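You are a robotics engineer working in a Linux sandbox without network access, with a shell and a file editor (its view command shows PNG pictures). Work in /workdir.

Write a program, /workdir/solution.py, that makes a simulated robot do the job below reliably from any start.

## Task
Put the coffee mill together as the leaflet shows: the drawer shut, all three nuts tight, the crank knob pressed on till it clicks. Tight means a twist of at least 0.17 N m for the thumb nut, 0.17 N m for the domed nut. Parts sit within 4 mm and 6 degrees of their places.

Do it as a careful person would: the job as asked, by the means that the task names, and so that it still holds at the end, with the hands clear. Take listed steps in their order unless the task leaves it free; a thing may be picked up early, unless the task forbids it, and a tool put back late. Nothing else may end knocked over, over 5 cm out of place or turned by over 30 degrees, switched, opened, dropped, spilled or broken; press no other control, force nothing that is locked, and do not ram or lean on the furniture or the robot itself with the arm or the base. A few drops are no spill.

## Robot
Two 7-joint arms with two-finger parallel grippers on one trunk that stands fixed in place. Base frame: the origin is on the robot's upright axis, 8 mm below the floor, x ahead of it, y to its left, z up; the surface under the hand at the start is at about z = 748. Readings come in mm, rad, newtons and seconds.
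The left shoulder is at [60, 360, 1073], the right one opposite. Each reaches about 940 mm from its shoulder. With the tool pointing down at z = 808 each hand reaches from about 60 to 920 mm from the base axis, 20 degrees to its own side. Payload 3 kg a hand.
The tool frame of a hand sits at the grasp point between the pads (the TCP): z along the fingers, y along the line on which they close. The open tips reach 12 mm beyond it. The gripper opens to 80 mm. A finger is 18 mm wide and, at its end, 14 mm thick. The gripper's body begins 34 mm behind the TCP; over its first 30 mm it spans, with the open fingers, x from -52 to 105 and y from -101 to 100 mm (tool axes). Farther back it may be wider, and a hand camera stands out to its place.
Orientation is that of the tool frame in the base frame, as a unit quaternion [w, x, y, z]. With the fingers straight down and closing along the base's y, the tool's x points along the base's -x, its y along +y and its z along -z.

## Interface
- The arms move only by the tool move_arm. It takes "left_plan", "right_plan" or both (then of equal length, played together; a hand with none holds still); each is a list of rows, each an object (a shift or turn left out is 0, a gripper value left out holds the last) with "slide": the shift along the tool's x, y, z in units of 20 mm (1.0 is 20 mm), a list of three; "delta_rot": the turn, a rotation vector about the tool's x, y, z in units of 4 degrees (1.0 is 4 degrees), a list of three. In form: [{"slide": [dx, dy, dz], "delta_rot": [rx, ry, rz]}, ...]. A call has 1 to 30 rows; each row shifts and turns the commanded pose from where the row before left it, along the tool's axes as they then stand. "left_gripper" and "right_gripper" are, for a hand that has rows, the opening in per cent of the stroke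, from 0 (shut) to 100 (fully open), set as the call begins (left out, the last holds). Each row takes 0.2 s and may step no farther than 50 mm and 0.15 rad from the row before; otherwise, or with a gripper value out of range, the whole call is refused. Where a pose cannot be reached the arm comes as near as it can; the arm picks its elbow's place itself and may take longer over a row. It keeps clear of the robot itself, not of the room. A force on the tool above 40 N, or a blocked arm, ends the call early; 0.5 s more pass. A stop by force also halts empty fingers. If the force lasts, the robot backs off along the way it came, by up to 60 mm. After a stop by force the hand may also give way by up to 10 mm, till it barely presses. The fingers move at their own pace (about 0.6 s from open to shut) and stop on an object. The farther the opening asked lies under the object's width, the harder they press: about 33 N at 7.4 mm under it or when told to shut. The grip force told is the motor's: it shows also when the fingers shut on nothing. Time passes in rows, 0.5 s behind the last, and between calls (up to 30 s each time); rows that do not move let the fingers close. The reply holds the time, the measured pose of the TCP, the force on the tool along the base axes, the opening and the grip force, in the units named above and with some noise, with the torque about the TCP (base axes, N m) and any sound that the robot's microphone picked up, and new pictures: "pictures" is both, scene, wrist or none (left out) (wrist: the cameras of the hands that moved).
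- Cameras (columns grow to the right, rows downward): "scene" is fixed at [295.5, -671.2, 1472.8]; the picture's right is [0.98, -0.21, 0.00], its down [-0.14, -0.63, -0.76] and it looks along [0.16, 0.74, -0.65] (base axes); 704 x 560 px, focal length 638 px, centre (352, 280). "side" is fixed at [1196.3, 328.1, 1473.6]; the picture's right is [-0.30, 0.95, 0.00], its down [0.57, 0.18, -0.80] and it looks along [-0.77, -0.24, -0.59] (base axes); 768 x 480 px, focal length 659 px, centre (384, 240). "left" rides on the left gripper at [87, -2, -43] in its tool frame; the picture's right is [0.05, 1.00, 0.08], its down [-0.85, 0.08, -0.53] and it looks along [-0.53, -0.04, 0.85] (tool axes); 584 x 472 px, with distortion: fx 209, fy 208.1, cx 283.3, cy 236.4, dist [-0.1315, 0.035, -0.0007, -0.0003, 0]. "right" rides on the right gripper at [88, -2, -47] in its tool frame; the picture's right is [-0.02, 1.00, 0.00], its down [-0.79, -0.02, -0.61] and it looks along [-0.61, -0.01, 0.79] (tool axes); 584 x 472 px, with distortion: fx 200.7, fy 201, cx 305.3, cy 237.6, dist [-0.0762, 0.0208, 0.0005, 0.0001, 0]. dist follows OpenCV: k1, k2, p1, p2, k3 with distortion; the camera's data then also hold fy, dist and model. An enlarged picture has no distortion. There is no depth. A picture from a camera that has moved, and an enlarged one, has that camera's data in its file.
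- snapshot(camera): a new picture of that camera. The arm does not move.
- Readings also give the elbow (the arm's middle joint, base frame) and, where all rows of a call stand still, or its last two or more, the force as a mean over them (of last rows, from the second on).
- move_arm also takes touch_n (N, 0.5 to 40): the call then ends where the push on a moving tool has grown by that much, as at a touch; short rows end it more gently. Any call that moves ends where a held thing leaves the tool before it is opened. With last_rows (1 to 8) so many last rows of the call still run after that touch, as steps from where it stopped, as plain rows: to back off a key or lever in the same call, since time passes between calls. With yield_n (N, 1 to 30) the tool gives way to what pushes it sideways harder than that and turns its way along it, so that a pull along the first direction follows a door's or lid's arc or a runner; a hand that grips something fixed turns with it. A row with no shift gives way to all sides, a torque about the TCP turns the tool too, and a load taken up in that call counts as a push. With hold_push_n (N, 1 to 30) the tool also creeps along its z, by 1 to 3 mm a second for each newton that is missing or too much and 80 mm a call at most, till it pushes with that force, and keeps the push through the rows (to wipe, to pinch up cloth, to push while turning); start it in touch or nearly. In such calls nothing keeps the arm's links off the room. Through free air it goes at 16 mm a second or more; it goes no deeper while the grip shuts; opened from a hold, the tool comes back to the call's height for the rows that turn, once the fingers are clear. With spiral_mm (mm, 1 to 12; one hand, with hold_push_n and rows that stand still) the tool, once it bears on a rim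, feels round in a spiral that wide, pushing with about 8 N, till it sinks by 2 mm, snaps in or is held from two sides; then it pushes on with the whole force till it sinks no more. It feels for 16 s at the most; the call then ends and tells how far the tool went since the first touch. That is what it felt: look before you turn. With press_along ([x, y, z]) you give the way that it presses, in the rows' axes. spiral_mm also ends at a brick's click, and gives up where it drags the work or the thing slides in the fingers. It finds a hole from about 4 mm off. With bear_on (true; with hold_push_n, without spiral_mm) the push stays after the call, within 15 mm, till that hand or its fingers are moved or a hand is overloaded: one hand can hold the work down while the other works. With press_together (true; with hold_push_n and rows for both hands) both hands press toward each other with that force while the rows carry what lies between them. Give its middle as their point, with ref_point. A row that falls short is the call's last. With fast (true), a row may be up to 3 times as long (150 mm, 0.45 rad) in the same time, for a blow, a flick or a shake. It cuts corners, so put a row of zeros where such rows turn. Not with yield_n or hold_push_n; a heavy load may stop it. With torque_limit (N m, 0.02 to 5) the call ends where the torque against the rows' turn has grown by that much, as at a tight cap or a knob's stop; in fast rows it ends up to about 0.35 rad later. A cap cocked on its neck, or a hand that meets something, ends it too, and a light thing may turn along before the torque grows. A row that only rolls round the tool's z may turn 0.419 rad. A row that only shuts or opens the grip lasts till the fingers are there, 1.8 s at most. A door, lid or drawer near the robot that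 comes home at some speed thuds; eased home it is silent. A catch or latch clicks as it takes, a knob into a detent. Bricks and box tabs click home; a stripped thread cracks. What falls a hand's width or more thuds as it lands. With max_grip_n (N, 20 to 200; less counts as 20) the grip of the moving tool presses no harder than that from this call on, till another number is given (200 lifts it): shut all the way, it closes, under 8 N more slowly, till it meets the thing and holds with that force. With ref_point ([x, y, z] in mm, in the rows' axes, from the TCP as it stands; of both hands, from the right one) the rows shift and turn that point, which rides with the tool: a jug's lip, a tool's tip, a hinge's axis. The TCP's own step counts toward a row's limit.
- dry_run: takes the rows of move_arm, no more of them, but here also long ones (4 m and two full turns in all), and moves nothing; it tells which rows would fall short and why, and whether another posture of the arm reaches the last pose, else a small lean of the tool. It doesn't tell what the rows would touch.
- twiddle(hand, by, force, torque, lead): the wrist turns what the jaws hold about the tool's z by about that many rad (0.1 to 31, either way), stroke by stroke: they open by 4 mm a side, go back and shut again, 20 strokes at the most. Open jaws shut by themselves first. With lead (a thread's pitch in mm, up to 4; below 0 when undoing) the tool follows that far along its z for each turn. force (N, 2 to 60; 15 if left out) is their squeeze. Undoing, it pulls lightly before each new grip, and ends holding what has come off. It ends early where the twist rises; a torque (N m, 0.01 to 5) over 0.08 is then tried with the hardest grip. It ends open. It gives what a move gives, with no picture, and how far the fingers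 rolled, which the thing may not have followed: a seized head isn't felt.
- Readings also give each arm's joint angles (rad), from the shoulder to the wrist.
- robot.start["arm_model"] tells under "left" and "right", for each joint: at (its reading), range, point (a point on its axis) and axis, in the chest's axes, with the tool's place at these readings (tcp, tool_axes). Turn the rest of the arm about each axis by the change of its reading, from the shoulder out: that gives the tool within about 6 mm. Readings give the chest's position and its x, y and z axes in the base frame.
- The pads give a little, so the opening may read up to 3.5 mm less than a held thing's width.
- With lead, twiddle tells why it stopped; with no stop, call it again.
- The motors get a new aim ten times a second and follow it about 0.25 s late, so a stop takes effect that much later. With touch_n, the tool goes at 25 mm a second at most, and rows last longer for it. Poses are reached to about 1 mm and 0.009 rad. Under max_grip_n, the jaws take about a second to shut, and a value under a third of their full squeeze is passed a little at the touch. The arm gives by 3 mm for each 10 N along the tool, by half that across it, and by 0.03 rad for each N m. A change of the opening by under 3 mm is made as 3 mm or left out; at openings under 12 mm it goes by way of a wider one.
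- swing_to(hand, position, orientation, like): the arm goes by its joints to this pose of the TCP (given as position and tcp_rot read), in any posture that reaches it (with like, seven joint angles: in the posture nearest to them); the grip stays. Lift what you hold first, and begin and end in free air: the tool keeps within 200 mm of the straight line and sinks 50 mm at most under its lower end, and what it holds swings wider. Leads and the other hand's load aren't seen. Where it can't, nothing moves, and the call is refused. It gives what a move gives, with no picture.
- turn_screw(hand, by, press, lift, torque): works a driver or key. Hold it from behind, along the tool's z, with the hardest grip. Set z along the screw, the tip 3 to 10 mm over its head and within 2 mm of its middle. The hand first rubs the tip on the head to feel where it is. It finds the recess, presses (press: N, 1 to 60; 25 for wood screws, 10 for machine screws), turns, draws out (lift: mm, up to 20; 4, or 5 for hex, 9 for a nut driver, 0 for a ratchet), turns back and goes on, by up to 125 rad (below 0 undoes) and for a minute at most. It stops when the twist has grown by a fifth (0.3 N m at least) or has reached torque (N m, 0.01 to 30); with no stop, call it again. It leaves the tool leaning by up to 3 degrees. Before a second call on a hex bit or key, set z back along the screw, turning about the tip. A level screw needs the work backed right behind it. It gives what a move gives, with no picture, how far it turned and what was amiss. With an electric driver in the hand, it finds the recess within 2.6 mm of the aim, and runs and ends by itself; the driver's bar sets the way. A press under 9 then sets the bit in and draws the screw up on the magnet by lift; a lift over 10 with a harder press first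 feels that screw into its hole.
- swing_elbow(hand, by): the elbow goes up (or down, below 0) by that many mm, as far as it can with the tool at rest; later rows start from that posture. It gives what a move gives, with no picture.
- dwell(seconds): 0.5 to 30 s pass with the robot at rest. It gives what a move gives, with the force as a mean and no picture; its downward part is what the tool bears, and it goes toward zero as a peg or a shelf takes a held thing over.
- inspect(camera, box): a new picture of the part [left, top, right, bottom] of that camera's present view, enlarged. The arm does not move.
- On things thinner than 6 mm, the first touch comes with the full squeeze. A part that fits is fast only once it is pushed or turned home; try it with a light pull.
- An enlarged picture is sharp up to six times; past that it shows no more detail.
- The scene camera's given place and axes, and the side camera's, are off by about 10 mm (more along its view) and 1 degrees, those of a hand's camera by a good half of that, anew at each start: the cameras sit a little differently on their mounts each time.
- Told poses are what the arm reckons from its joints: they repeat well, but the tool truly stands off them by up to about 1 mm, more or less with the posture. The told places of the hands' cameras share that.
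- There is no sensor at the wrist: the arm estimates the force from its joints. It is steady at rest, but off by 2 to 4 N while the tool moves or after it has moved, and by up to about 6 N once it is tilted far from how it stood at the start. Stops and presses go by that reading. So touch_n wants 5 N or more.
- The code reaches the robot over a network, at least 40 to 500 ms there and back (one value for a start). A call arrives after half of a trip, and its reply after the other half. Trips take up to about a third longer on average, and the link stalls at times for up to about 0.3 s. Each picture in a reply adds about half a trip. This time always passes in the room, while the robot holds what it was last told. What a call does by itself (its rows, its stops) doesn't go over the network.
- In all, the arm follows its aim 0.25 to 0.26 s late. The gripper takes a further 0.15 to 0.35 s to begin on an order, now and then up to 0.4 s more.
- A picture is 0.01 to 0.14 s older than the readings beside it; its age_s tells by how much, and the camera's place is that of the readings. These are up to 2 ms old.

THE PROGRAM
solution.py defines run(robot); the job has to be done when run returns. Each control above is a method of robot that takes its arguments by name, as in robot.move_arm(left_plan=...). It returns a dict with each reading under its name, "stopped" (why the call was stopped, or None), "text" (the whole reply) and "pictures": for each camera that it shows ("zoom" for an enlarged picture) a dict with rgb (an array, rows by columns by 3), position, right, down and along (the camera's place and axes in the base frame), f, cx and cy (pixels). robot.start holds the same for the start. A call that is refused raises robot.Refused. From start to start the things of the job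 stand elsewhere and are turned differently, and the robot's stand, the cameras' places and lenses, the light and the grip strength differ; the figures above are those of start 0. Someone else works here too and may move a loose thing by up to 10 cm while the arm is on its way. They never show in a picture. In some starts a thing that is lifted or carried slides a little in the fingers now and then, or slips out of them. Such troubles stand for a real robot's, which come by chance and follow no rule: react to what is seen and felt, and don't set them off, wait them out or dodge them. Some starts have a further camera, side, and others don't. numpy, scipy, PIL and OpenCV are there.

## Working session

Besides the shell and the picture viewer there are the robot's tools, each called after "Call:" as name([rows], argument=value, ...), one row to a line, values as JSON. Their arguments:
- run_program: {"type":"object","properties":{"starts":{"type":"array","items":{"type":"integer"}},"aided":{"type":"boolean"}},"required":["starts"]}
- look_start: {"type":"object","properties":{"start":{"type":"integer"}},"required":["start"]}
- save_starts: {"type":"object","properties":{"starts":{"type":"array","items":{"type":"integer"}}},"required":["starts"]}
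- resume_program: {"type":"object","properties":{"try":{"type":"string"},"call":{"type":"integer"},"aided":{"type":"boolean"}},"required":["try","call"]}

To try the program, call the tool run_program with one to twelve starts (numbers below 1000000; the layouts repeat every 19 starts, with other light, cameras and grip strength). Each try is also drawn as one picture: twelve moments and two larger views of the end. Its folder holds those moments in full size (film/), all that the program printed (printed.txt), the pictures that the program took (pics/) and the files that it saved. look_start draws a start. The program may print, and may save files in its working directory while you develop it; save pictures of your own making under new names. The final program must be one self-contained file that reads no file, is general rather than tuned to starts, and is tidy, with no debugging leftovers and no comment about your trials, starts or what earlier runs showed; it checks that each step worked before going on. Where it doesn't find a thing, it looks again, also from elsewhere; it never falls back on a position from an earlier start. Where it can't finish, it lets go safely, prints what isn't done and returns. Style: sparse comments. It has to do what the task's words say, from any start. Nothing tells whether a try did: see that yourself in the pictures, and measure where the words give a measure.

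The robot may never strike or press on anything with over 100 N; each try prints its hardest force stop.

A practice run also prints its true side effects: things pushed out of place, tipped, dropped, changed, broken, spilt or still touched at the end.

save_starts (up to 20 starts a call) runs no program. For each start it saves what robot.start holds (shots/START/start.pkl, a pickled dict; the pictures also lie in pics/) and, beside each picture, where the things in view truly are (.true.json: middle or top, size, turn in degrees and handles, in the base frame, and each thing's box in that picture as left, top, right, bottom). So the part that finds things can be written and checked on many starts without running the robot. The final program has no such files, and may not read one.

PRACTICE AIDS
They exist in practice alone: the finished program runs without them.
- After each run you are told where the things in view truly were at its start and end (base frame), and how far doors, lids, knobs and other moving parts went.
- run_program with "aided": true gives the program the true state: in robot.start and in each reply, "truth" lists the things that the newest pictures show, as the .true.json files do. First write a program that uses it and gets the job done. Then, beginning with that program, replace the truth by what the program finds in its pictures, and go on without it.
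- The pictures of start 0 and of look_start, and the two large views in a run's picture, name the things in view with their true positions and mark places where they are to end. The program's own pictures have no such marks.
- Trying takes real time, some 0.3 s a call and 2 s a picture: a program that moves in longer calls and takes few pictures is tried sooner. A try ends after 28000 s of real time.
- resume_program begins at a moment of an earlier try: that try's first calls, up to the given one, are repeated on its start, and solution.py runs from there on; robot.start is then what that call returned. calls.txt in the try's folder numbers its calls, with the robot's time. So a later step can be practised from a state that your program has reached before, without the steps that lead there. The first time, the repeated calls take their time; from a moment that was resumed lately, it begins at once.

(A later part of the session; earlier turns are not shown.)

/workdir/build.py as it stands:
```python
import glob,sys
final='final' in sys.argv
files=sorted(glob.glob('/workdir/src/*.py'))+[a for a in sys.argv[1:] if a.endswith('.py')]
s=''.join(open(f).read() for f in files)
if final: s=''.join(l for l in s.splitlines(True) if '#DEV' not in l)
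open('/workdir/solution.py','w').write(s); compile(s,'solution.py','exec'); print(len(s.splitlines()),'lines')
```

```bash
cd /workdir && cat src/h_fit.py
```

```text
# ---------------------------------------------------------------- fitting the parts

PITCH, TIGHT, NUT_GRIP, BACKLASH = 1.0, 0.24, 26, 5.0


def likeliest(aims, landings):
    """Where to try next for a hole that has been missed so far; it is less sure along the camera's view."""
    grid = np.mgrid[-3:3.01:0.15, -2.1:2.11:0.15].transpose(1, 2, 0)
    chance = (1 + ((grid / [1.3, 0.9]) ** 2).sum(-1)) ** -2.5
    for points, weight in ((aims, 0.25), (landings, 0.75)):
        for point in points:
            chance *= 1 - weight * np.exp(-(norm(grid - point, axis=-1) / 0.42) ** 4)
    return grid.reshape(-1, 2)[cv2.GaussianBlur(chance, (0, 0), 2).argmax()]


def ramp(a, b, step):
    """Angles from a to b that begin gently."""
    done = np.cumsum(np.minimum(step / 3 * np.arange(1, 99), step))
    return [*(a + np.sign(b - a) * done[done < abs(b - a)]), b]


class Fitter(Planner):
    def look_past_load(self, arm, points):
        view = arm.look(points)
        view.blockers += [(arm.load.mesh, arm.T @ arm.hold)] if arm.load else []
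        return view

    def look_at_mill(self, arm):
        points = np.vstack([t.cloud()[::20] for t in self.mill()])
        return self.look_past_load(arm, points[points[:, 2] > self.table + (90 if self.part('ring').seated else 0)])

    def spin(self, degrees):
        """Turns the model of the spindle and of all that turns with it."""
        axis = self.part('spindle').T
        for thing in self.mill():
            if thing.kind in ('spindle', 'setting ring', 'crank', 'domed nut', 'knob'):
                thing.T = axis @ turn(EZ, degrees) @ inv(axis) @ thing.T

    def sight_host(self, host, views):
        lean = 0.3 if self.part('bridge').seated else 1.0
        prior, reach, step = ([0.5, 0.5, 0.2, 0, 0, 3], 3, 4) if host.kind == 'crank' else ([0, 0, 0.2, lean, lean, 6], 2, 15)
        fits = [self.refit(host, views, prior, reach, host.T @ turn(EZ, step * k)) for k in (0, -1, 1, -2, 2, 3)]
        host.T = clearly_better(best_fit(fits), fits[0])[0]
        print('  host', ps(inv(self.case.T) @ host.T), apply(inv(self.case.T) @ host.T, [0, 0, 140]), [(round(yaw_of(T)), round(float(q), 2)) for T, q in fits], true('spindle'))  #DEV

    def way_in(self, fitting, way):
        """The part's pose when it has that far still to go, on whatever it is threaded onto."""
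        T = self.case.T @ short_of(fitting._replace(seat=self.sized(fitting.seat)), way)
        host = fitting.host and self.part(fitting.host).T
        if fitting.kind == 'lid':
            T = T @ shift(y=np.interp(way, [0, 5.5, 12], [0, -1, 3]))  # past the bridge, then inside the hopper's rim
        elif fitting.host == 'crank':
            T[:2, 3] = apply(host, np.array([CRANK_PIN_X, 0, 20]) * self.scale)[:2]
        elif fitting.host:
            T[:2, 3] = apply(host, [0, 0, T[2, 3] - host[2, 3]])[:2]
        return T @ turn(EZ, wrap(yaw_of(host) - yaw_of(T), 90)) if fitting.kind in ('setting ring', 'crank') else T

    def halts(self, fitting):
        """Where the part may come to rest on its way in; a drawer that is half out droops, a spindle off its bearing leans."""
        ledge = self.on_case(shift(0, -CASE_LEDGE, CASE_FLOOR))
        poses = [ledge @ turn(EX, 4 * (fitting.kind == 'drawer' and way > 50)) @ inv(ledge) @ self.way_in(fitting, way)
                 for way in np.arange(0, fitting.depth, 4)]
        if fitting.kind == 'spindle':
            poses += [self.on_case(turn(EZ, yaw) @ LEANING_SPINDLE) for yaw in range(0, 360, 9)]
        return poses

    def line_up(self, arm, fitting, path):
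        """Brings the load before its place, and looks how the two stand."""
        depth = fitting.depth * self.scale
        aside = 26 * (fitting.kind in ('bridge', 'crank'))
        before = (lambda: shift(z=4) @ path(depth + 17)) if fitting.kind == 'drawer' else (lambda: path(depth + 10))
        height = max(50, self.table + 190 - before()[2, 3])
        self.travel(arm, arm.drawn_in(shift(z=height) @ before() @ inv(arm.hold) @ shift(y=aside)))
        self.check_hold(arm)
        views = [self.look_at_mill(arm)]
        self.sight_mill(views, 4)
        size = 50 if fitting.kind in ('drawer', 'ring', 'spindle', 'hopper', 'lid') else 18
        near = apply(path(0.0), block(-size, size, -size, size, -5, min(depth, 50) + 5).V)
        views.append(self.look_past_load(arm, near))
        arm.move(before() @ inv(arm.hold) @ shift(y=aside), 12)
        views.append(self.look_past_load(arm, near))
        self.sight_mill(views)
        if fitting.host:
            self.sight_host(self.part(fitting.host), views[1:])
        self.check_hold(arm)

    def lower(self, arm, fitting, path, pecks=16, lift=3.0):
        """Lowers the load along its path, feeling round where it meets an edge; tells how far it has still to go."""
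        across = np.array([unit(np.cross(EZ, arm.T[:3, 1])), unit(arm.T[:3, 1] * [1, 1, 0])])
        depth, spread, offset, twist = fitting.depth * self.scale, fitting.spread, np.zeros(2), 0.0

        def tool(way):
            return pose(spread * offset @ across) @ path(way) @ turn(EZ, twist) @ inv(arm.hold)

        def left():
            return (arm.T @ arm.hold - path(0.0))[2, 3]

        def aside():
            return across @ (arm.T @ arm.hold - path(left()))[:3, 3] / spread

        above, start = (tool(min(depth + way, left())) for way in (8, 2.5))
        arm.go(between(arm.aim, above, 4) + between(above, start, 2))
        arm.home_in(start, point=arm.hold[:3, 3], tries=2)
        for _ in range(5):
            arm.follow([tool(way) for way in np.arange(left() - 1, fitting.release - 4, -1.5)], touch_n=7)
            edge, aims, landings, drift = left(), [offset], [aside()], np.zeros(2)
            print('  down to', round(edge, 2), aside(), arm.force, now())  #DEV
            if edge < fitting.release + fitting.slack:
                break
            for peck in range(pecks if edge > depth - 4 else pecks // 2):
                aims.append(likeliest(aims, landings))
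                offset, twist = aims[-1] - drift, fitting.play * (0, 1, -1, 2, -2)[peck % 5]
                lifted = shift(z=tool(edge + lift)[2, 3] - arm.aim[2, 3]) @ arm.aim
                down = [tool(edge + way) for way in (lift, 1.5, 0, -1.5, -3)]
                arm.go([lifted, *between(lifted, down[0], 8), *down], rest=0)
                landings.append(aside())
                drift += (aside() - aims[-1]) / (peck + 3)
                print('    peck', round(edge - left(), 2), offset, aside(), twist, arm.force)  #DEV
                if left() < edge - 1.6:
                    break
            else:
                break
        return left()

    def straddle(self, arm, fitting, path):
        """Rocks the bridge over the shoulder of the loose spindle, then lowers it onto the studs; tells the way left."""
        spindle, cloud = self.part('spindle'), self.cloud(arm.load, *self.mill())
        above, past, on_studs = np.array([27, 19.7, 17]) * self.scale

        def tool(way, nudge=0.0, roll=0.0):
            return path(way) @ shift(nudge) @ turn(EX, roll) @ inv(arm.hold)

        def left():
            return (arm.T @ arm.hold - path(0.0))[2, 3]

        def widest(*rolls):
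            return next((roll for roll in rolls if self.reaches(arm, tool(past, 0, roll))
                         and self.room(arm, tool(past, 0, roll), arm.width, cloud) > 3), 0)

        def sinks(nudge):
            arm.touch(tool(on_studs, nudge), 6)
            print('  sinks', nudge, round(left() / self.scale, 1), arm.force)  #DEV
            return left() < past

        def sinks_rocked(nudge):
            edge = left()
            for roll in [widest(10, 7, 4), widest(-10, -7, -4)] * 2 + [0]:
                if roll == 0 or left() > edge - 1.7:
                    arm.follow(between(arm.aim, tool(edge - 2, nudge, roll), 2, 0.035), touch_n=16)
                    print('   rock', roll, round(edge - left(), 1), round(norm(arm.force)), arm.stopped)  #DEV
            return sinks(nudge)

        if self.lower(arm, fitting._replace(release=above, play=0.0), path) < above + 3:
            spindle.T = self.on_case(LEAFLET[2].seat) @ turn(EZ, yaw_of(spindle.T) - yaw_of(self.case.T))
            for nudge in (0, 0.5, -0.5) * 3:
                arm.move(tool(above, nudge), 2)
                if sinks(nudge) or sinks_rocked(nudge):
                    arm.move(shift(z=1.3) @ arm.T, 2)
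                    return self.lower(arm, fitting, path, 24, 1.5)
        return left()

    def tip_in(self, arm, fitting, path):
        """Dips one side of the ring into its hole, brings it up to the wall and lowers the other; tells the way left."""
        depth, cloud = fitting.depth * self.scale, self.cloud(arm.load)

        def tool(side, deep, aside, tilt):
            T = path(depth - deep)
            return pose(T[:3, 3] + aside * side) @ turn(np.cross(EZ, side), tilt) @ pose(R=T) @ inv(arm.hold)

        back = unit(np.cross(arm.T[:3, 1], EZ))
        side = max(back, -back, key=lambda side: min(self.room(arm, tool(side, 2, 1, 7), arm.width, cloud), 3))
        course = [tool(side, *at) for at in ((-5, -1.5, 7), (-0.6, -1.5, 7), (0.3, 1.8, 7), (4, 1.8, 4), (7, 0.5, 0),
                                             (depth + 3, 0.3, 0))]
        arm.go(between(arm.aim, course[0], 3, 0.03))
        arm.home_in(course[0], point=arm.hold[:3, 3], tries=2)
        for _ in range(3):
            rest = [T for A, B in zip(course, course[1:]) for T in between(A, B, 1.2, 0.02)]
            arm.follow([T for T in rest if (T @ arm.hold)[2, 3] < (arm.T @ arm.hold)[2, 3] + 0.3], touch_n=10)
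            left = (arm.T @ arm.hold - path(0.0))[2, 3]
            print('  down to', round(left, 2), side @ back, inv(arm.T)[:3, :3] @ (arm.T @ arm.hold - path(left))[:3, 3], arm.force, now())  #DEV
            if left < fitting.slack:
                break
        return left

    def slide_in(self, arm, fitting, path):
        """Enters the drawer by one corner, squares it and slides it in; tells how far it has still to go."""
        depth, side = fitting.depth * self.scale, np.sign(arm.grip.G[0, 3])
        corner = shift(side * DRAWER_HALF * self.scale, depth)

        def tool(deep, aside, z, askew=0.0):
            lean = turn(EZ, 7 * side * askew) @ turn(EY, 1.5 * side * askew) @ turn(EX, -1 - askew)
            return path(depth - deep) @ corner @ shift(side * aside, 0, z) @ lean @ inv(corner) @ inv(arm.hold)

        def deep():
            return depth + (inv(path(0.0)) @ arm.T @ arm.hold)[1, 3]

        for aside, z in ((1.2, -1.0), (3.0, -2.0), (0.0, 0.0)):
            course = [tool(-3.5, aside - 4, 4, 1), tool(-3.5, aside - 4, z, 1), tool(5, aside - 4, z, 1),
                      tool(6, aside, z, 1), tool(8, aside, z), tool(14, aside / 2, z / 2)]
            arm.go(between(arm.aim, course[0], 3, 0.03))
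            arm.home_in(course[0], point=(arm.hold @ corner)[:3, 3], tries=2)
            arm.follow([T for A, B in zip(course, course[1:]) for T in between(A, B, 1.5, 0.015)], touch_n=10)
            self.sight_mill([self.look_at_mill(arm)], 1.5, [shift(y=y) for y in (0, 4, 8, 12)], 5)
            print('  drawer in', round(deep(), 1), arm.force)  #DEV
            if deep() > 7:
                arm.touch(tool(depth - fitting.release * self.scale, 0, 0), 10, 3)
                return depth - deep()
            arm.move(tool(-7, 0, 0), 3)
            arm.move(tool(-12, 0, 4), 3)
            self.check_hold(arm)
        return depth

    def look_over(self, arm, thing, *starts, moves=(np.eye(4),)):
        """Looks at a part from where the hand is and from higher up; tells whether it is near one of the poses."""
        views = [arm.look(thing.corners(20))]
        arm.move(arm.drawn_in(shift(z=55) @ arm.aim), 14)
        views += [arm.look(thing.corners(20)), self.look_at_mill(arm)]
        starts = [inv(self.case.T) @ T for T in (thing.T, *starts)]
        for view in views:
            view.blockers.append(thing.solid)
        self.sight_mill(views, 3, moves)
        if thing.kind == 'knob':
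            self.sight_host(self.part('crank'), views)
        for view in views:
            view.blockers.pop()
        prior = [1.5, 1.5, 0.3, 0.2, 0.2, 1] if thing.kind == 'drawer' else [1.5, 1.5, 3, 2, 2, 4]
        fits = [self.refit(thing, views[:2], prior, 3, self.case.T @ T) for T in starts]
        thing.T, quality = best_fit(fits)
        print('  over', thing.kind, ps(inv(self.case.T) @ thing.T), [round(float(q), 2) for _, q in fits], true(thing.kind, self, thing))  #DEV
        return quality + thing.leeway > MILL_FIT

    def off_seat(self, thing, fitting):
        """How far the part is short of its seat, how far beside its way there, and how much it leans."""
        off = inv(self.way_in(fitting, 0.0)) @ thing.T
        way = (short_of(fitting, 1.0) - fitting.seat)[:3, 3]
        return off[:3, 3] @ way, norm(np.cross(off[:3, 3], way)), angle(off[:3, 2], EZ)

    def in_place(self, thing, fitting):
        short, beside, lean = self.off_seat(thing, fitting)
        loose_fit = fitting.slack > 3
        return (-3 < short < fitting.slack + 0.5 and beside < (8 if fitting.kind == 'drawer' else 3)
                and lean < (12 if loose_fit else 5.5) and all(arm.load is not thing for arm in self.arms))

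    def put_on(self, thing, fitting):
        hold = self.fetch(thing, fitting)
        arm, way_round = hold.arm, pose(R=inv(self.on_case(fitting.seat)) @ hold.T)

        def path(way):
            return self.way_in(fitting, way) @ way_round

        self.line_up(arm, fitting, path)
        thing.guesses = [inv(self.case.T) @ T @ way_round for T in self.halts(fitting)]
        ways_in = {'drawer': self.slide_in, 'ring': self.tip_in, 'spindle': partial(self.lower, pecks=32),
                   'bridge': self.straddle, 'lid': partial(self.lower, pecks=6)}
        left, depth = ways_in.get(fitting.kind, self.lower)(arm, fitting, path), fitting.depth * self.scale
        if left > {'spindle': 4.5, 'bridge': 15.0, 'lid': 4.0}.get(fitting.kind, depth - 2.2):
            arm.go([path(way) @ inv(arm.hold) for way in np.arange(left + 3, max(left, depth) + 16, 3)])
            if fitting.kind == 'drawer':
                self.roomy = False
                raise Trouble('the drawer only pushed the case along', thing)
            raise Trouble(f'the {thing.kind} did not go in')
        self.let_go(arm, hold.opening)
        if not self.look_over(arm, thing, *self.case.T @ thing.guesses):
            raise Trouble(f'the {thing.kind} is not where it was let go', thing)
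        print(' mounted', thing.kind, np.array(self.off_seat(thing, fitting)), now())  #DEV

    def mount(self, fitting):
        thing = self.next_part(fitting)
        if not self.in_place(thing, fitting):
            if fitting.kind == 'drawer' and not self.roomy:
                self.make_room()
            self.put_on(thing, fitting)
        if not self.in_place(thing, fitting):
            raise Trouble(f'the {thing.kind} is not in its place')
        if fitting.slack < 3 and fitting.kind not in ('spindle', 'crank'):
            self.level(thing)
        thing.seated = True
        return thing

    def level(self, thing):
        seat = self.on_case(next(f.seat for f in LEAFLET if f.kind == thing.kind))
        thing.T = shift(*thing.T[:2, 3], seat[2, 3]) @ turn(EZ, yaw_of(thing.T))

    def slide_home(self, arm, drawer, fitting):
        """Lifts the drawer level by its knob, so that it passes under the bar in the case, and slides it home."""
        knob, hold, site = self.sized(pose(DRAWER_KNOB)), inv(arm.T) @ drawer.T, self.case.T

        def tool(way):
            lift = np.interp(way, [0, 40], [1, 3])
            return self.way_in(fitting, way) @ knob @ shift(z=lift) @ turn(EX, -lift / 2) @ inv(knob) @ inv(hold)

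        way = self.off_seat(drawer, fitting)[0]
        arm.go(between(arm.aim, tool(way + 2), 1.5, 0.02))
        if way > 46:
            stopped = arm.touch(tool(42), 10, 2)
            self.sight_mill([self.look_at_mill(arm)], 1.5, [shift(y=y) for y in (0, 4, 8, 12)], 5)
            if stopped or self.case.T is not site:
                return
        arm.touch(tool(-3.5), 12, 2)
        print('  pushed', ps(inv(tool(0)) @ arm.T), arm.force)  #DEV

    def shut(self, drawer, fitting):
        arms = self.pushers(self.case.T, self.cloud(drawer, self.case), 1)
        if not arms:
            self.make_room()
            raise Trouble('there was no room to push the drawer')
        arm, width, drawer.seated = arms[0], WAISTS['drawer'][0][3] * self.scale, False
        self.travel(arm, shift(z=38) @ self.on_case(short_of(fitting, 66) @ AT_DRAWER_KNOB), width + 12)
        views = [self.look_at_mill(arm), arm.look(apply(self.case.T, block(-50, 50, -170, -50, 0, 60).V))]
        self.sight_mill(views[:1], 4)
        drawer.T, quality = best_fit(self.refit(drawer, views[1:], [1, 2, 2, 2, 0.3, 1.5], 3, T, T) for T in self.halts(fitting))
        print('  drawer at', ps(inv(self.case.T) @ drawer.T), round(quality, 2), true('drawer', self, drawer))  #DEV
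        T = drawer.T @ self.sized(AT_DRAWER_KNOB)
        course = between(arm.aim, shift(z=22) @ T, 5) + between(shift(z=22) @ T, T, 3)
        if quality + self.case.leeway < MILL_FIT or not arm.follow(course, touch_n=10):
            raise Trouble('the hand did not get to the knob of the drawer', self.case)
        arm.home_in(T, tries=2)
        arm.fingers(0)
        print('  knob width', arm.width)  #DEV
        if abs(arm.width - width) < 3:
            self.slide_home(arm, drawer, fitting)
        arm.fingers(width + 9)
        arm.move(pose(35 * EZ - 15 * self.case.T[:3, 1]) @ arm.T, 6)
        if not self.look_over(arm, drawer, *self.halts(fitting)) or self.off_seat(drawer, fitting)[0] > 2.2:
            raise Trouble('the drawer is not shut')
        drawer.seated = self.closed = True

    def come_over(self, arm, thing, yaw, opening):
        """Brings the hand over a part of the mill and finds just where it is."""
        top = apply(thing.T, [0, 0, thing.mesh.V[:, 2].max() + TIP])
        self.travel(arm, tool_pose(top + 75 * EZ, yaw), 45)
        views = [self.look_at_mill(arm), arm.look(thing.corners(16))]
        self.sight_mill(views[:1], 4)
        top = apply(thing.T, [0, 0, thing.mesh.V[:, 2].max() + TIP])
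        arm.move(tool_pose(top + 16 * EZ, yaw), 14)
        views.append(arm.look(thing.corners(16)))
        self.sight_mill(views)
        fits = [self.refit(thing, views[1:], [1, 1, 2, 1, 1, 0], 2, shift(z=z) @ thing.T) for z in (0, -3, -6, 3)]
        thing.T, quality = clearly_better(best_fit(fits), fits[0])
        print('  come over', ps(inv(self.case.T) @ thing.T), round(quality, 2))  #DEV
        if quality + self.case.leeway < MILL_FIT:
            raise Trouble(f'the {thing.kind} is not where it was', self.case)
        arm.fingers(opening)

    def handiest(self, thing, lift):
        """The arm that stands most easily over a part."""
        p = thing.middle + lift * EZ
        return min(self.arms, key=lambda arm: arm.strain(tool_pose(p, arm.easy_yaw(p))) + arm.miss(pose(p))[0] / 500)

    def screw(self, arm, nut, fitting, first, last):
        """Runs the nut down in strokes between two yaws; tells whether it then stands the twist that makes it tight."""
        seat, height = self.way_in(fitting, 0.0)[:3, 3], max(self.off_seat(nut, fitting)[0], 0)
        grip = self.grips[nut.kind][0]

        def tool(yaw):
            return tool_pose(seat + (max(height - 0.6, 0) + grip.G[2, 3]) * EZ, yaw)

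        def twist(yaws, **options):
            arm.follow([arm.aim, *map(tool, yaws)], rest=0, max_grip_n=NUT_GRIP, **options)
            if abs(arm.width - grip.width) > 3.5 or arm.stopped and 'torque' not in arm.stopped:
                raise Trouble(f'the fingers lost the {nut.kind}')
            return arm.width

        def go_back():
            yaw = first + wrap(lean_and_yaw(arm.aim)[1] - first + 160) - 160
            print('   stroke', round(first - yaw), round(height, 1), arm.width, arm.force, arm.torque[2], bool(arm.stopped))  #DEV
            arm.go([arm.aim, *map(tool, ramp(yaw, first, 23.5))], rest=0, grip=grip.width + 7)

        def slips():
            """The pads ride over the corners of a nut that turns no more, before the thread is harmed."""
            widths = [twist([first - 3], grip=0)] + [twist([first - by]) for by in range(10, 81, 10)]
            print('   widths', widths)  #DEV
            go_back()
            return (widths - np.minimum.accumulate(widths)).max() > 0.35

        def resists():
            twist(ramp(first, first - 60, 6), grip=0, torque_limit=TIGHT)
            stopped = arm.stopped
            go_back()
            return bool(stopped)

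        if arm.touch(tool(first), 10, 3) and arm.miss(tool(first))[0] > 2:
            raise Trouble(f'the fingers met something by the {nut.kind}')
        arm.home_in(tool(first), tries=2)
        lead = PITCH * (first - last) / 360
        while height > 0.5 + lead:
            twist(ramp(first, last, 23.5), grip=0)
            go_back()
            height -= lead
        return any(slips() and resists() and slips() for _ in range(24))

    def tighten(self, nut, fitting):
        opening = self.grips[nut.kind][0].width + 7
        if nut.kind == 'thumb nut':
            arm, sweep, stud = self.handiest(nut, 100), 130, self.sized(fitting.seat)
            yaw = arm.easy_yaw(nut.middle)
            moves = [stud @ turn(EZ, -a) @ inv(stud) for a in range(0, 45, 4)]  # a tight nut may take the mill along
        else:
            teams = list(self.teams(self.case.T, yaw_of(self.part('crank').T)))
            if not teams:
                raise Trouble('found no way to hold the crank')
            _, arm, yaw = min(teams, key=lambda team: team[0] + 2 * sum(abs(wrap(team[2] - b)) < 12 for b in self.posts))
            sweep, moves = 40, [np.eye(4)]
            self.posts.append(yaw)
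        self.come_over(arm, nut, yaw, opening)
        other = self.other(arm)
        if fitting.host:
            self.fly(other, shift(z=30) @ self.post(self.case.T, yaw, 80), 0)
            other.move(self.post(self.case.T, yaw, 30), 12)
            other.move(self.post(self.case.T, yaw), 6)
            print('  post', other.miss(self.post(self.case.T, yaw)), other.force)  #DEV
        above = arm.aim
        try:
            arm.move(tool_pose(above[:3, 3], yaw + sweep))
            tight = self.screw(arm, nut, fitting, yaw + sweep, yaw - sweep)
        finally:
            arm.fingers(opening)
            lifted = pose(above[:3, 3], arm.aim)
            arm.go(between(arm.aim, lifted, 8) + arm.arc(lifted, above, 8))
            if fitting.host:
                other.move(self.post(self.case.T, yaw - 5, 30), 6)
                other.move(shift(z=30) @ self.post(self.case.T, yaw, 80), 12)
                self.fly(other, self.berth(other, nut.middle))
                self.spin(yaw + 13 - yaw_of(self.part('crank').T))
                self.level(self.part('crank'))
        before, nut.T = nut.T, self.way_in(fitting, 0.0)
        seen = self.look_over(arm, nut, before, shift(z=3) @ nut.T, moves=moves)
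        if not seen or self.off_seat(nut, fitting)[0] > 1.5 or not tight:
            raise Trouble(f'the {nut.kind} is not tight')

    def sight_crank(self, arm):
        crank, axis = self.part('crank'), self.part('spindle').T
        view = arm.look(apply(self.case.T, circle(100 * self.scale, 185 * self.scale)))
        prior = [0.4, 0.4, 0.3, 0, 0, 5]
        T, quality = self.refit(crank, [view], prior, 8)
        if quality < SURE_FIT:
            starts = (axis @ turn(EZ, yaw) @ inv(axis) @ crank.T for yaw in range(0, 360, 6))
            T, quality = best_fit(fit(crank.mesh, T, [view], prior, 5, [self.part('domed nut').solid]) for T in starts)
        self.spin(yaw_of(T) - yaw_of(crank.T))
        print('  crank', ps(inv(self.case.T) @ T), round(quality, 2), true('crank'), true('spindle'), true('setting ring'), true('case'))  #DEV

    def point_crank(self):
        """Turns the crank, by the tight domed nut, the way that the leaflet shows."""
        nut, grip = self.part('domed nut'), self.grips['domed nut'][0]
        arm = self.handiest(nut, 110)
        for turns, within in enumerate((1.0, 1.0, 1.2, 1.5, 1.8, 3.0)):
            p, yaw = apply(nut.T, grip.G[:3, 3]), arm.easy_yaw(nut.middle)
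            self.travel(arm, tool_pose(p + 105 * EZ, yaw), 45)
            self.sight_crank(arm)
            self.sight_mill([self.look_at_mill(arm)], 3)
            error = wrap(yaw_of(self.case.T) + BACKLASH / 5 - yaw_of(self.part('crank').T))
            if abs(error) < within:
                return
            if turns and abs(error) > 2.5 * BACKLASH and not self.part('knob').seated:
                self.tighten(nut, LEAFLET[-2])
                raise Trouble('the crank did not follow the domed nut')
            self.come_over(arm, nut, yaw - error / 2, grip.width + 7)
            p = apply(nut.T, grip.G[:3, 3])
            arm.touch(tool_pose(p, yaw - error / 2), 10, 3)
            arm.go([arm.aim] + [tool_pose(p, yaw + error * k) for k in -np.cos(np.linspace(0, np.pi, int(abs(error) / 5) + 4)) / 2],
                   rest=3, grip=0, max_grip_n=NUT_GRIP)
            arm.fingers(grip.width + 7)
            self.spin(error)
            arm.move(shift(z=35) @ arm.aim, 8)
        raise Trouble('the crank does not point the way of the leaflet')

    def press(self, knob, fitting):
        arm = self.handiest(knob, 100)
        yaw = arm.easy_yaw(knob.middle)
        self.come_over(arm, knob, yaw, 0)
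        seat = self.way_in(fitting, 0.0)
        home = tool_pose(apply(seat, [0, 0, knob.mesh.V[:, 2].max() + TIP]), yaw)
        arm.home_in(shift(z=self.off_seat(knob, fitting)[0] + 4) @ home, tries=2)
        for force in (14, 22, 31):
            arm.touch(shift(z=-20) @ home, force)
            clicked = 'snap' in arm.text or 'click' in arm.text
            print('  pressed', force, (arm.T - home)[:3, 3], arm.force)  #DEV
            if clicked:
                break
        arm.move(shift(z=30) @ home, 6)
        before, knob.T = knob.T, seat
        if not self.look_over(arm, knob, before) or self.off_seat(knob, fitting)[0] > (2.5 if clicked else 1.0):
            raise Trouble('the knob has not clicked on')
```

```bash
cd /workdir && python3 build.py final && python3 keep/lint.py; cp solution.py keep/final_4.py; grep -n "#" solution.py | grep -v "^.*# ----" | head -60; grep -n "open(\|pickle\|truth\|traceback\|now()\|ps(" solution.py | head; head -30 solution.py
```

```text
2648 lines
once: ['__add__']
undefined: set()
attrs never read: set()
unused in take {'thing', 'hold', 'lift'}
unused in carry {'pick'}
unused in dislodge {'thing'}
longest 136
542:# the ways in which a part can lie, other than upright
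558:# the ranges of log(red / green), log(green / blue) and log(brightness)
563:# where a part that lies on a wrong side can be pinched: x, y, z, its width there and the yaw of the pads
568:# the heights at which a fallen part may come to lie in or on another thing
574:# seat: the part's pose on the case; depth: its way in from the first contact; release: how far short of the seat the
575:# hand lets it go; slack: how far short it may come to rest; spread, play: how widely it is shifted and turned while
576:# feeling for its way in; host: what it is threaded onto
595:# G: the tool's pose in the part's frame; exact: whether the part can be fitted from this grip
717:        # what the told poses are off by: in base axes, in the tool's and in the camera's
724:        self.bumps = []  # poses in which, or on its way to which, the hand was stopped
834:            step[:3, 3] = step[:3, 3].round(1)  # the robot takes shifts in tenths of a millimetre
947:        self.guesses = []  # where on the case it may have come to rest
948:        self.barred = ()  # places from which it has kept a hand
949:        self.leeway = 0.0  # grows each time that it is missed and then found in the same place
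1001:# T: the part's pose, turned the way round that suits the grip; opening: of the fingers as they come or go
1014:        self.posts = []  # the bearings from which a hand has set out to stop the crank
1015:        self.patience = 0.0  # with a poor likeness; grows with each search of the whole table that finds nothing
1092:        if thing.kind == 'hopper' and 0.2 < T[2, 2] < 0.8:  # on its side, it is taken by its upper wall
1192:# T: the pose at which the mesh meets this one view; pads: whether it is the mesh of the hand's own pads
1372:            doubts.append(0.11)  # all the edges of an upturned drawer show on an upright one too
1639:        if thing.kind == 'drawer':  # seen from its front, it shows little of how it is pitched
1750:            ways = [(max(tilt, 90 * (tilt > 35)), pick) for tilt, pick in ways]  # by way of standing on its end
2130:            T = T @ shift(y=np.interp(way, [0, 5.5, 12], [0, -1, 3]))  # past the bridge, then inside the hopper's rim
2462:            moves = [stud @ turn(EZ, -a) @ inv(stud) for a in range(0, 45, 4)]  # a tight nut may take the mill along
611:def part_grips(scale):
612:    def grips(point, width, yaws=(0,), exact=15, roll=0, cost=0.0, pitches=(0, -15, 15, -26, 26, -36, 36, -45, 45)):
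618:        'case': [g for y in (-42.5, 42.5) for g in grips((0, y, 88), 41.3, both, pitches=(0,))],
619:        'drawer': [g for x in (-37.57, 37.57) for g in grips((x, 18, 40), 3.5, (90,), 20, pitches=(-20,))
620:                   + grips((x, 40, 38), 3.5, (90, -90), never)] + grips((0, 99.1, 38), 3.5, both, never, cost=2.0),
621:        'ring': grips((0, 0, 35.5), 52.6),
622:        'spindle': grips((0, 0, 123), 6.4, exact=26) + grips((-7.6, 0, 96), 9.2, exact=51, pitches=(-51,))
623:        + [g for x in (-1, 1) for g in grips((4 * x, 0, 58), 9.0, exact=never, pitches=(96 * x, 76 * x))],
624:        'hopper': grips((0, 44.8, 35.5), 4.6, both, roll=-33),
625:        'bridge': grips((0, 0, 14.5), 20.7, exact=0),
"""Puts the coffee mill together.

The parts are found by fitting models of their edges to pictures from the hand cameras. The program clears room for
the case, then fits the parts in the leaflet's order. It checks each step by sight and feel, and where one has not
worked it finds the things again and repeats it.
"""
from collections import namedtuple
from copy import copy
from functools import partial
from itertools import islice

import cv2
import numpy as np
from scipy.spatial import cKDTree
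from scipy.spatial.transform import Rotation

EX, EY, EZ = np.eye(3)
inv, norm = np.linalg.inv, np.linalg.norm


# ---------------------------------------------------------------- poses

def rot(vector):
    return cv2.Rodrigues(np.asarray(vector, float))[0]


def rotvec(R):
    return Rotation.from_matrix(R[:3, :3]).as_rotvec()
```

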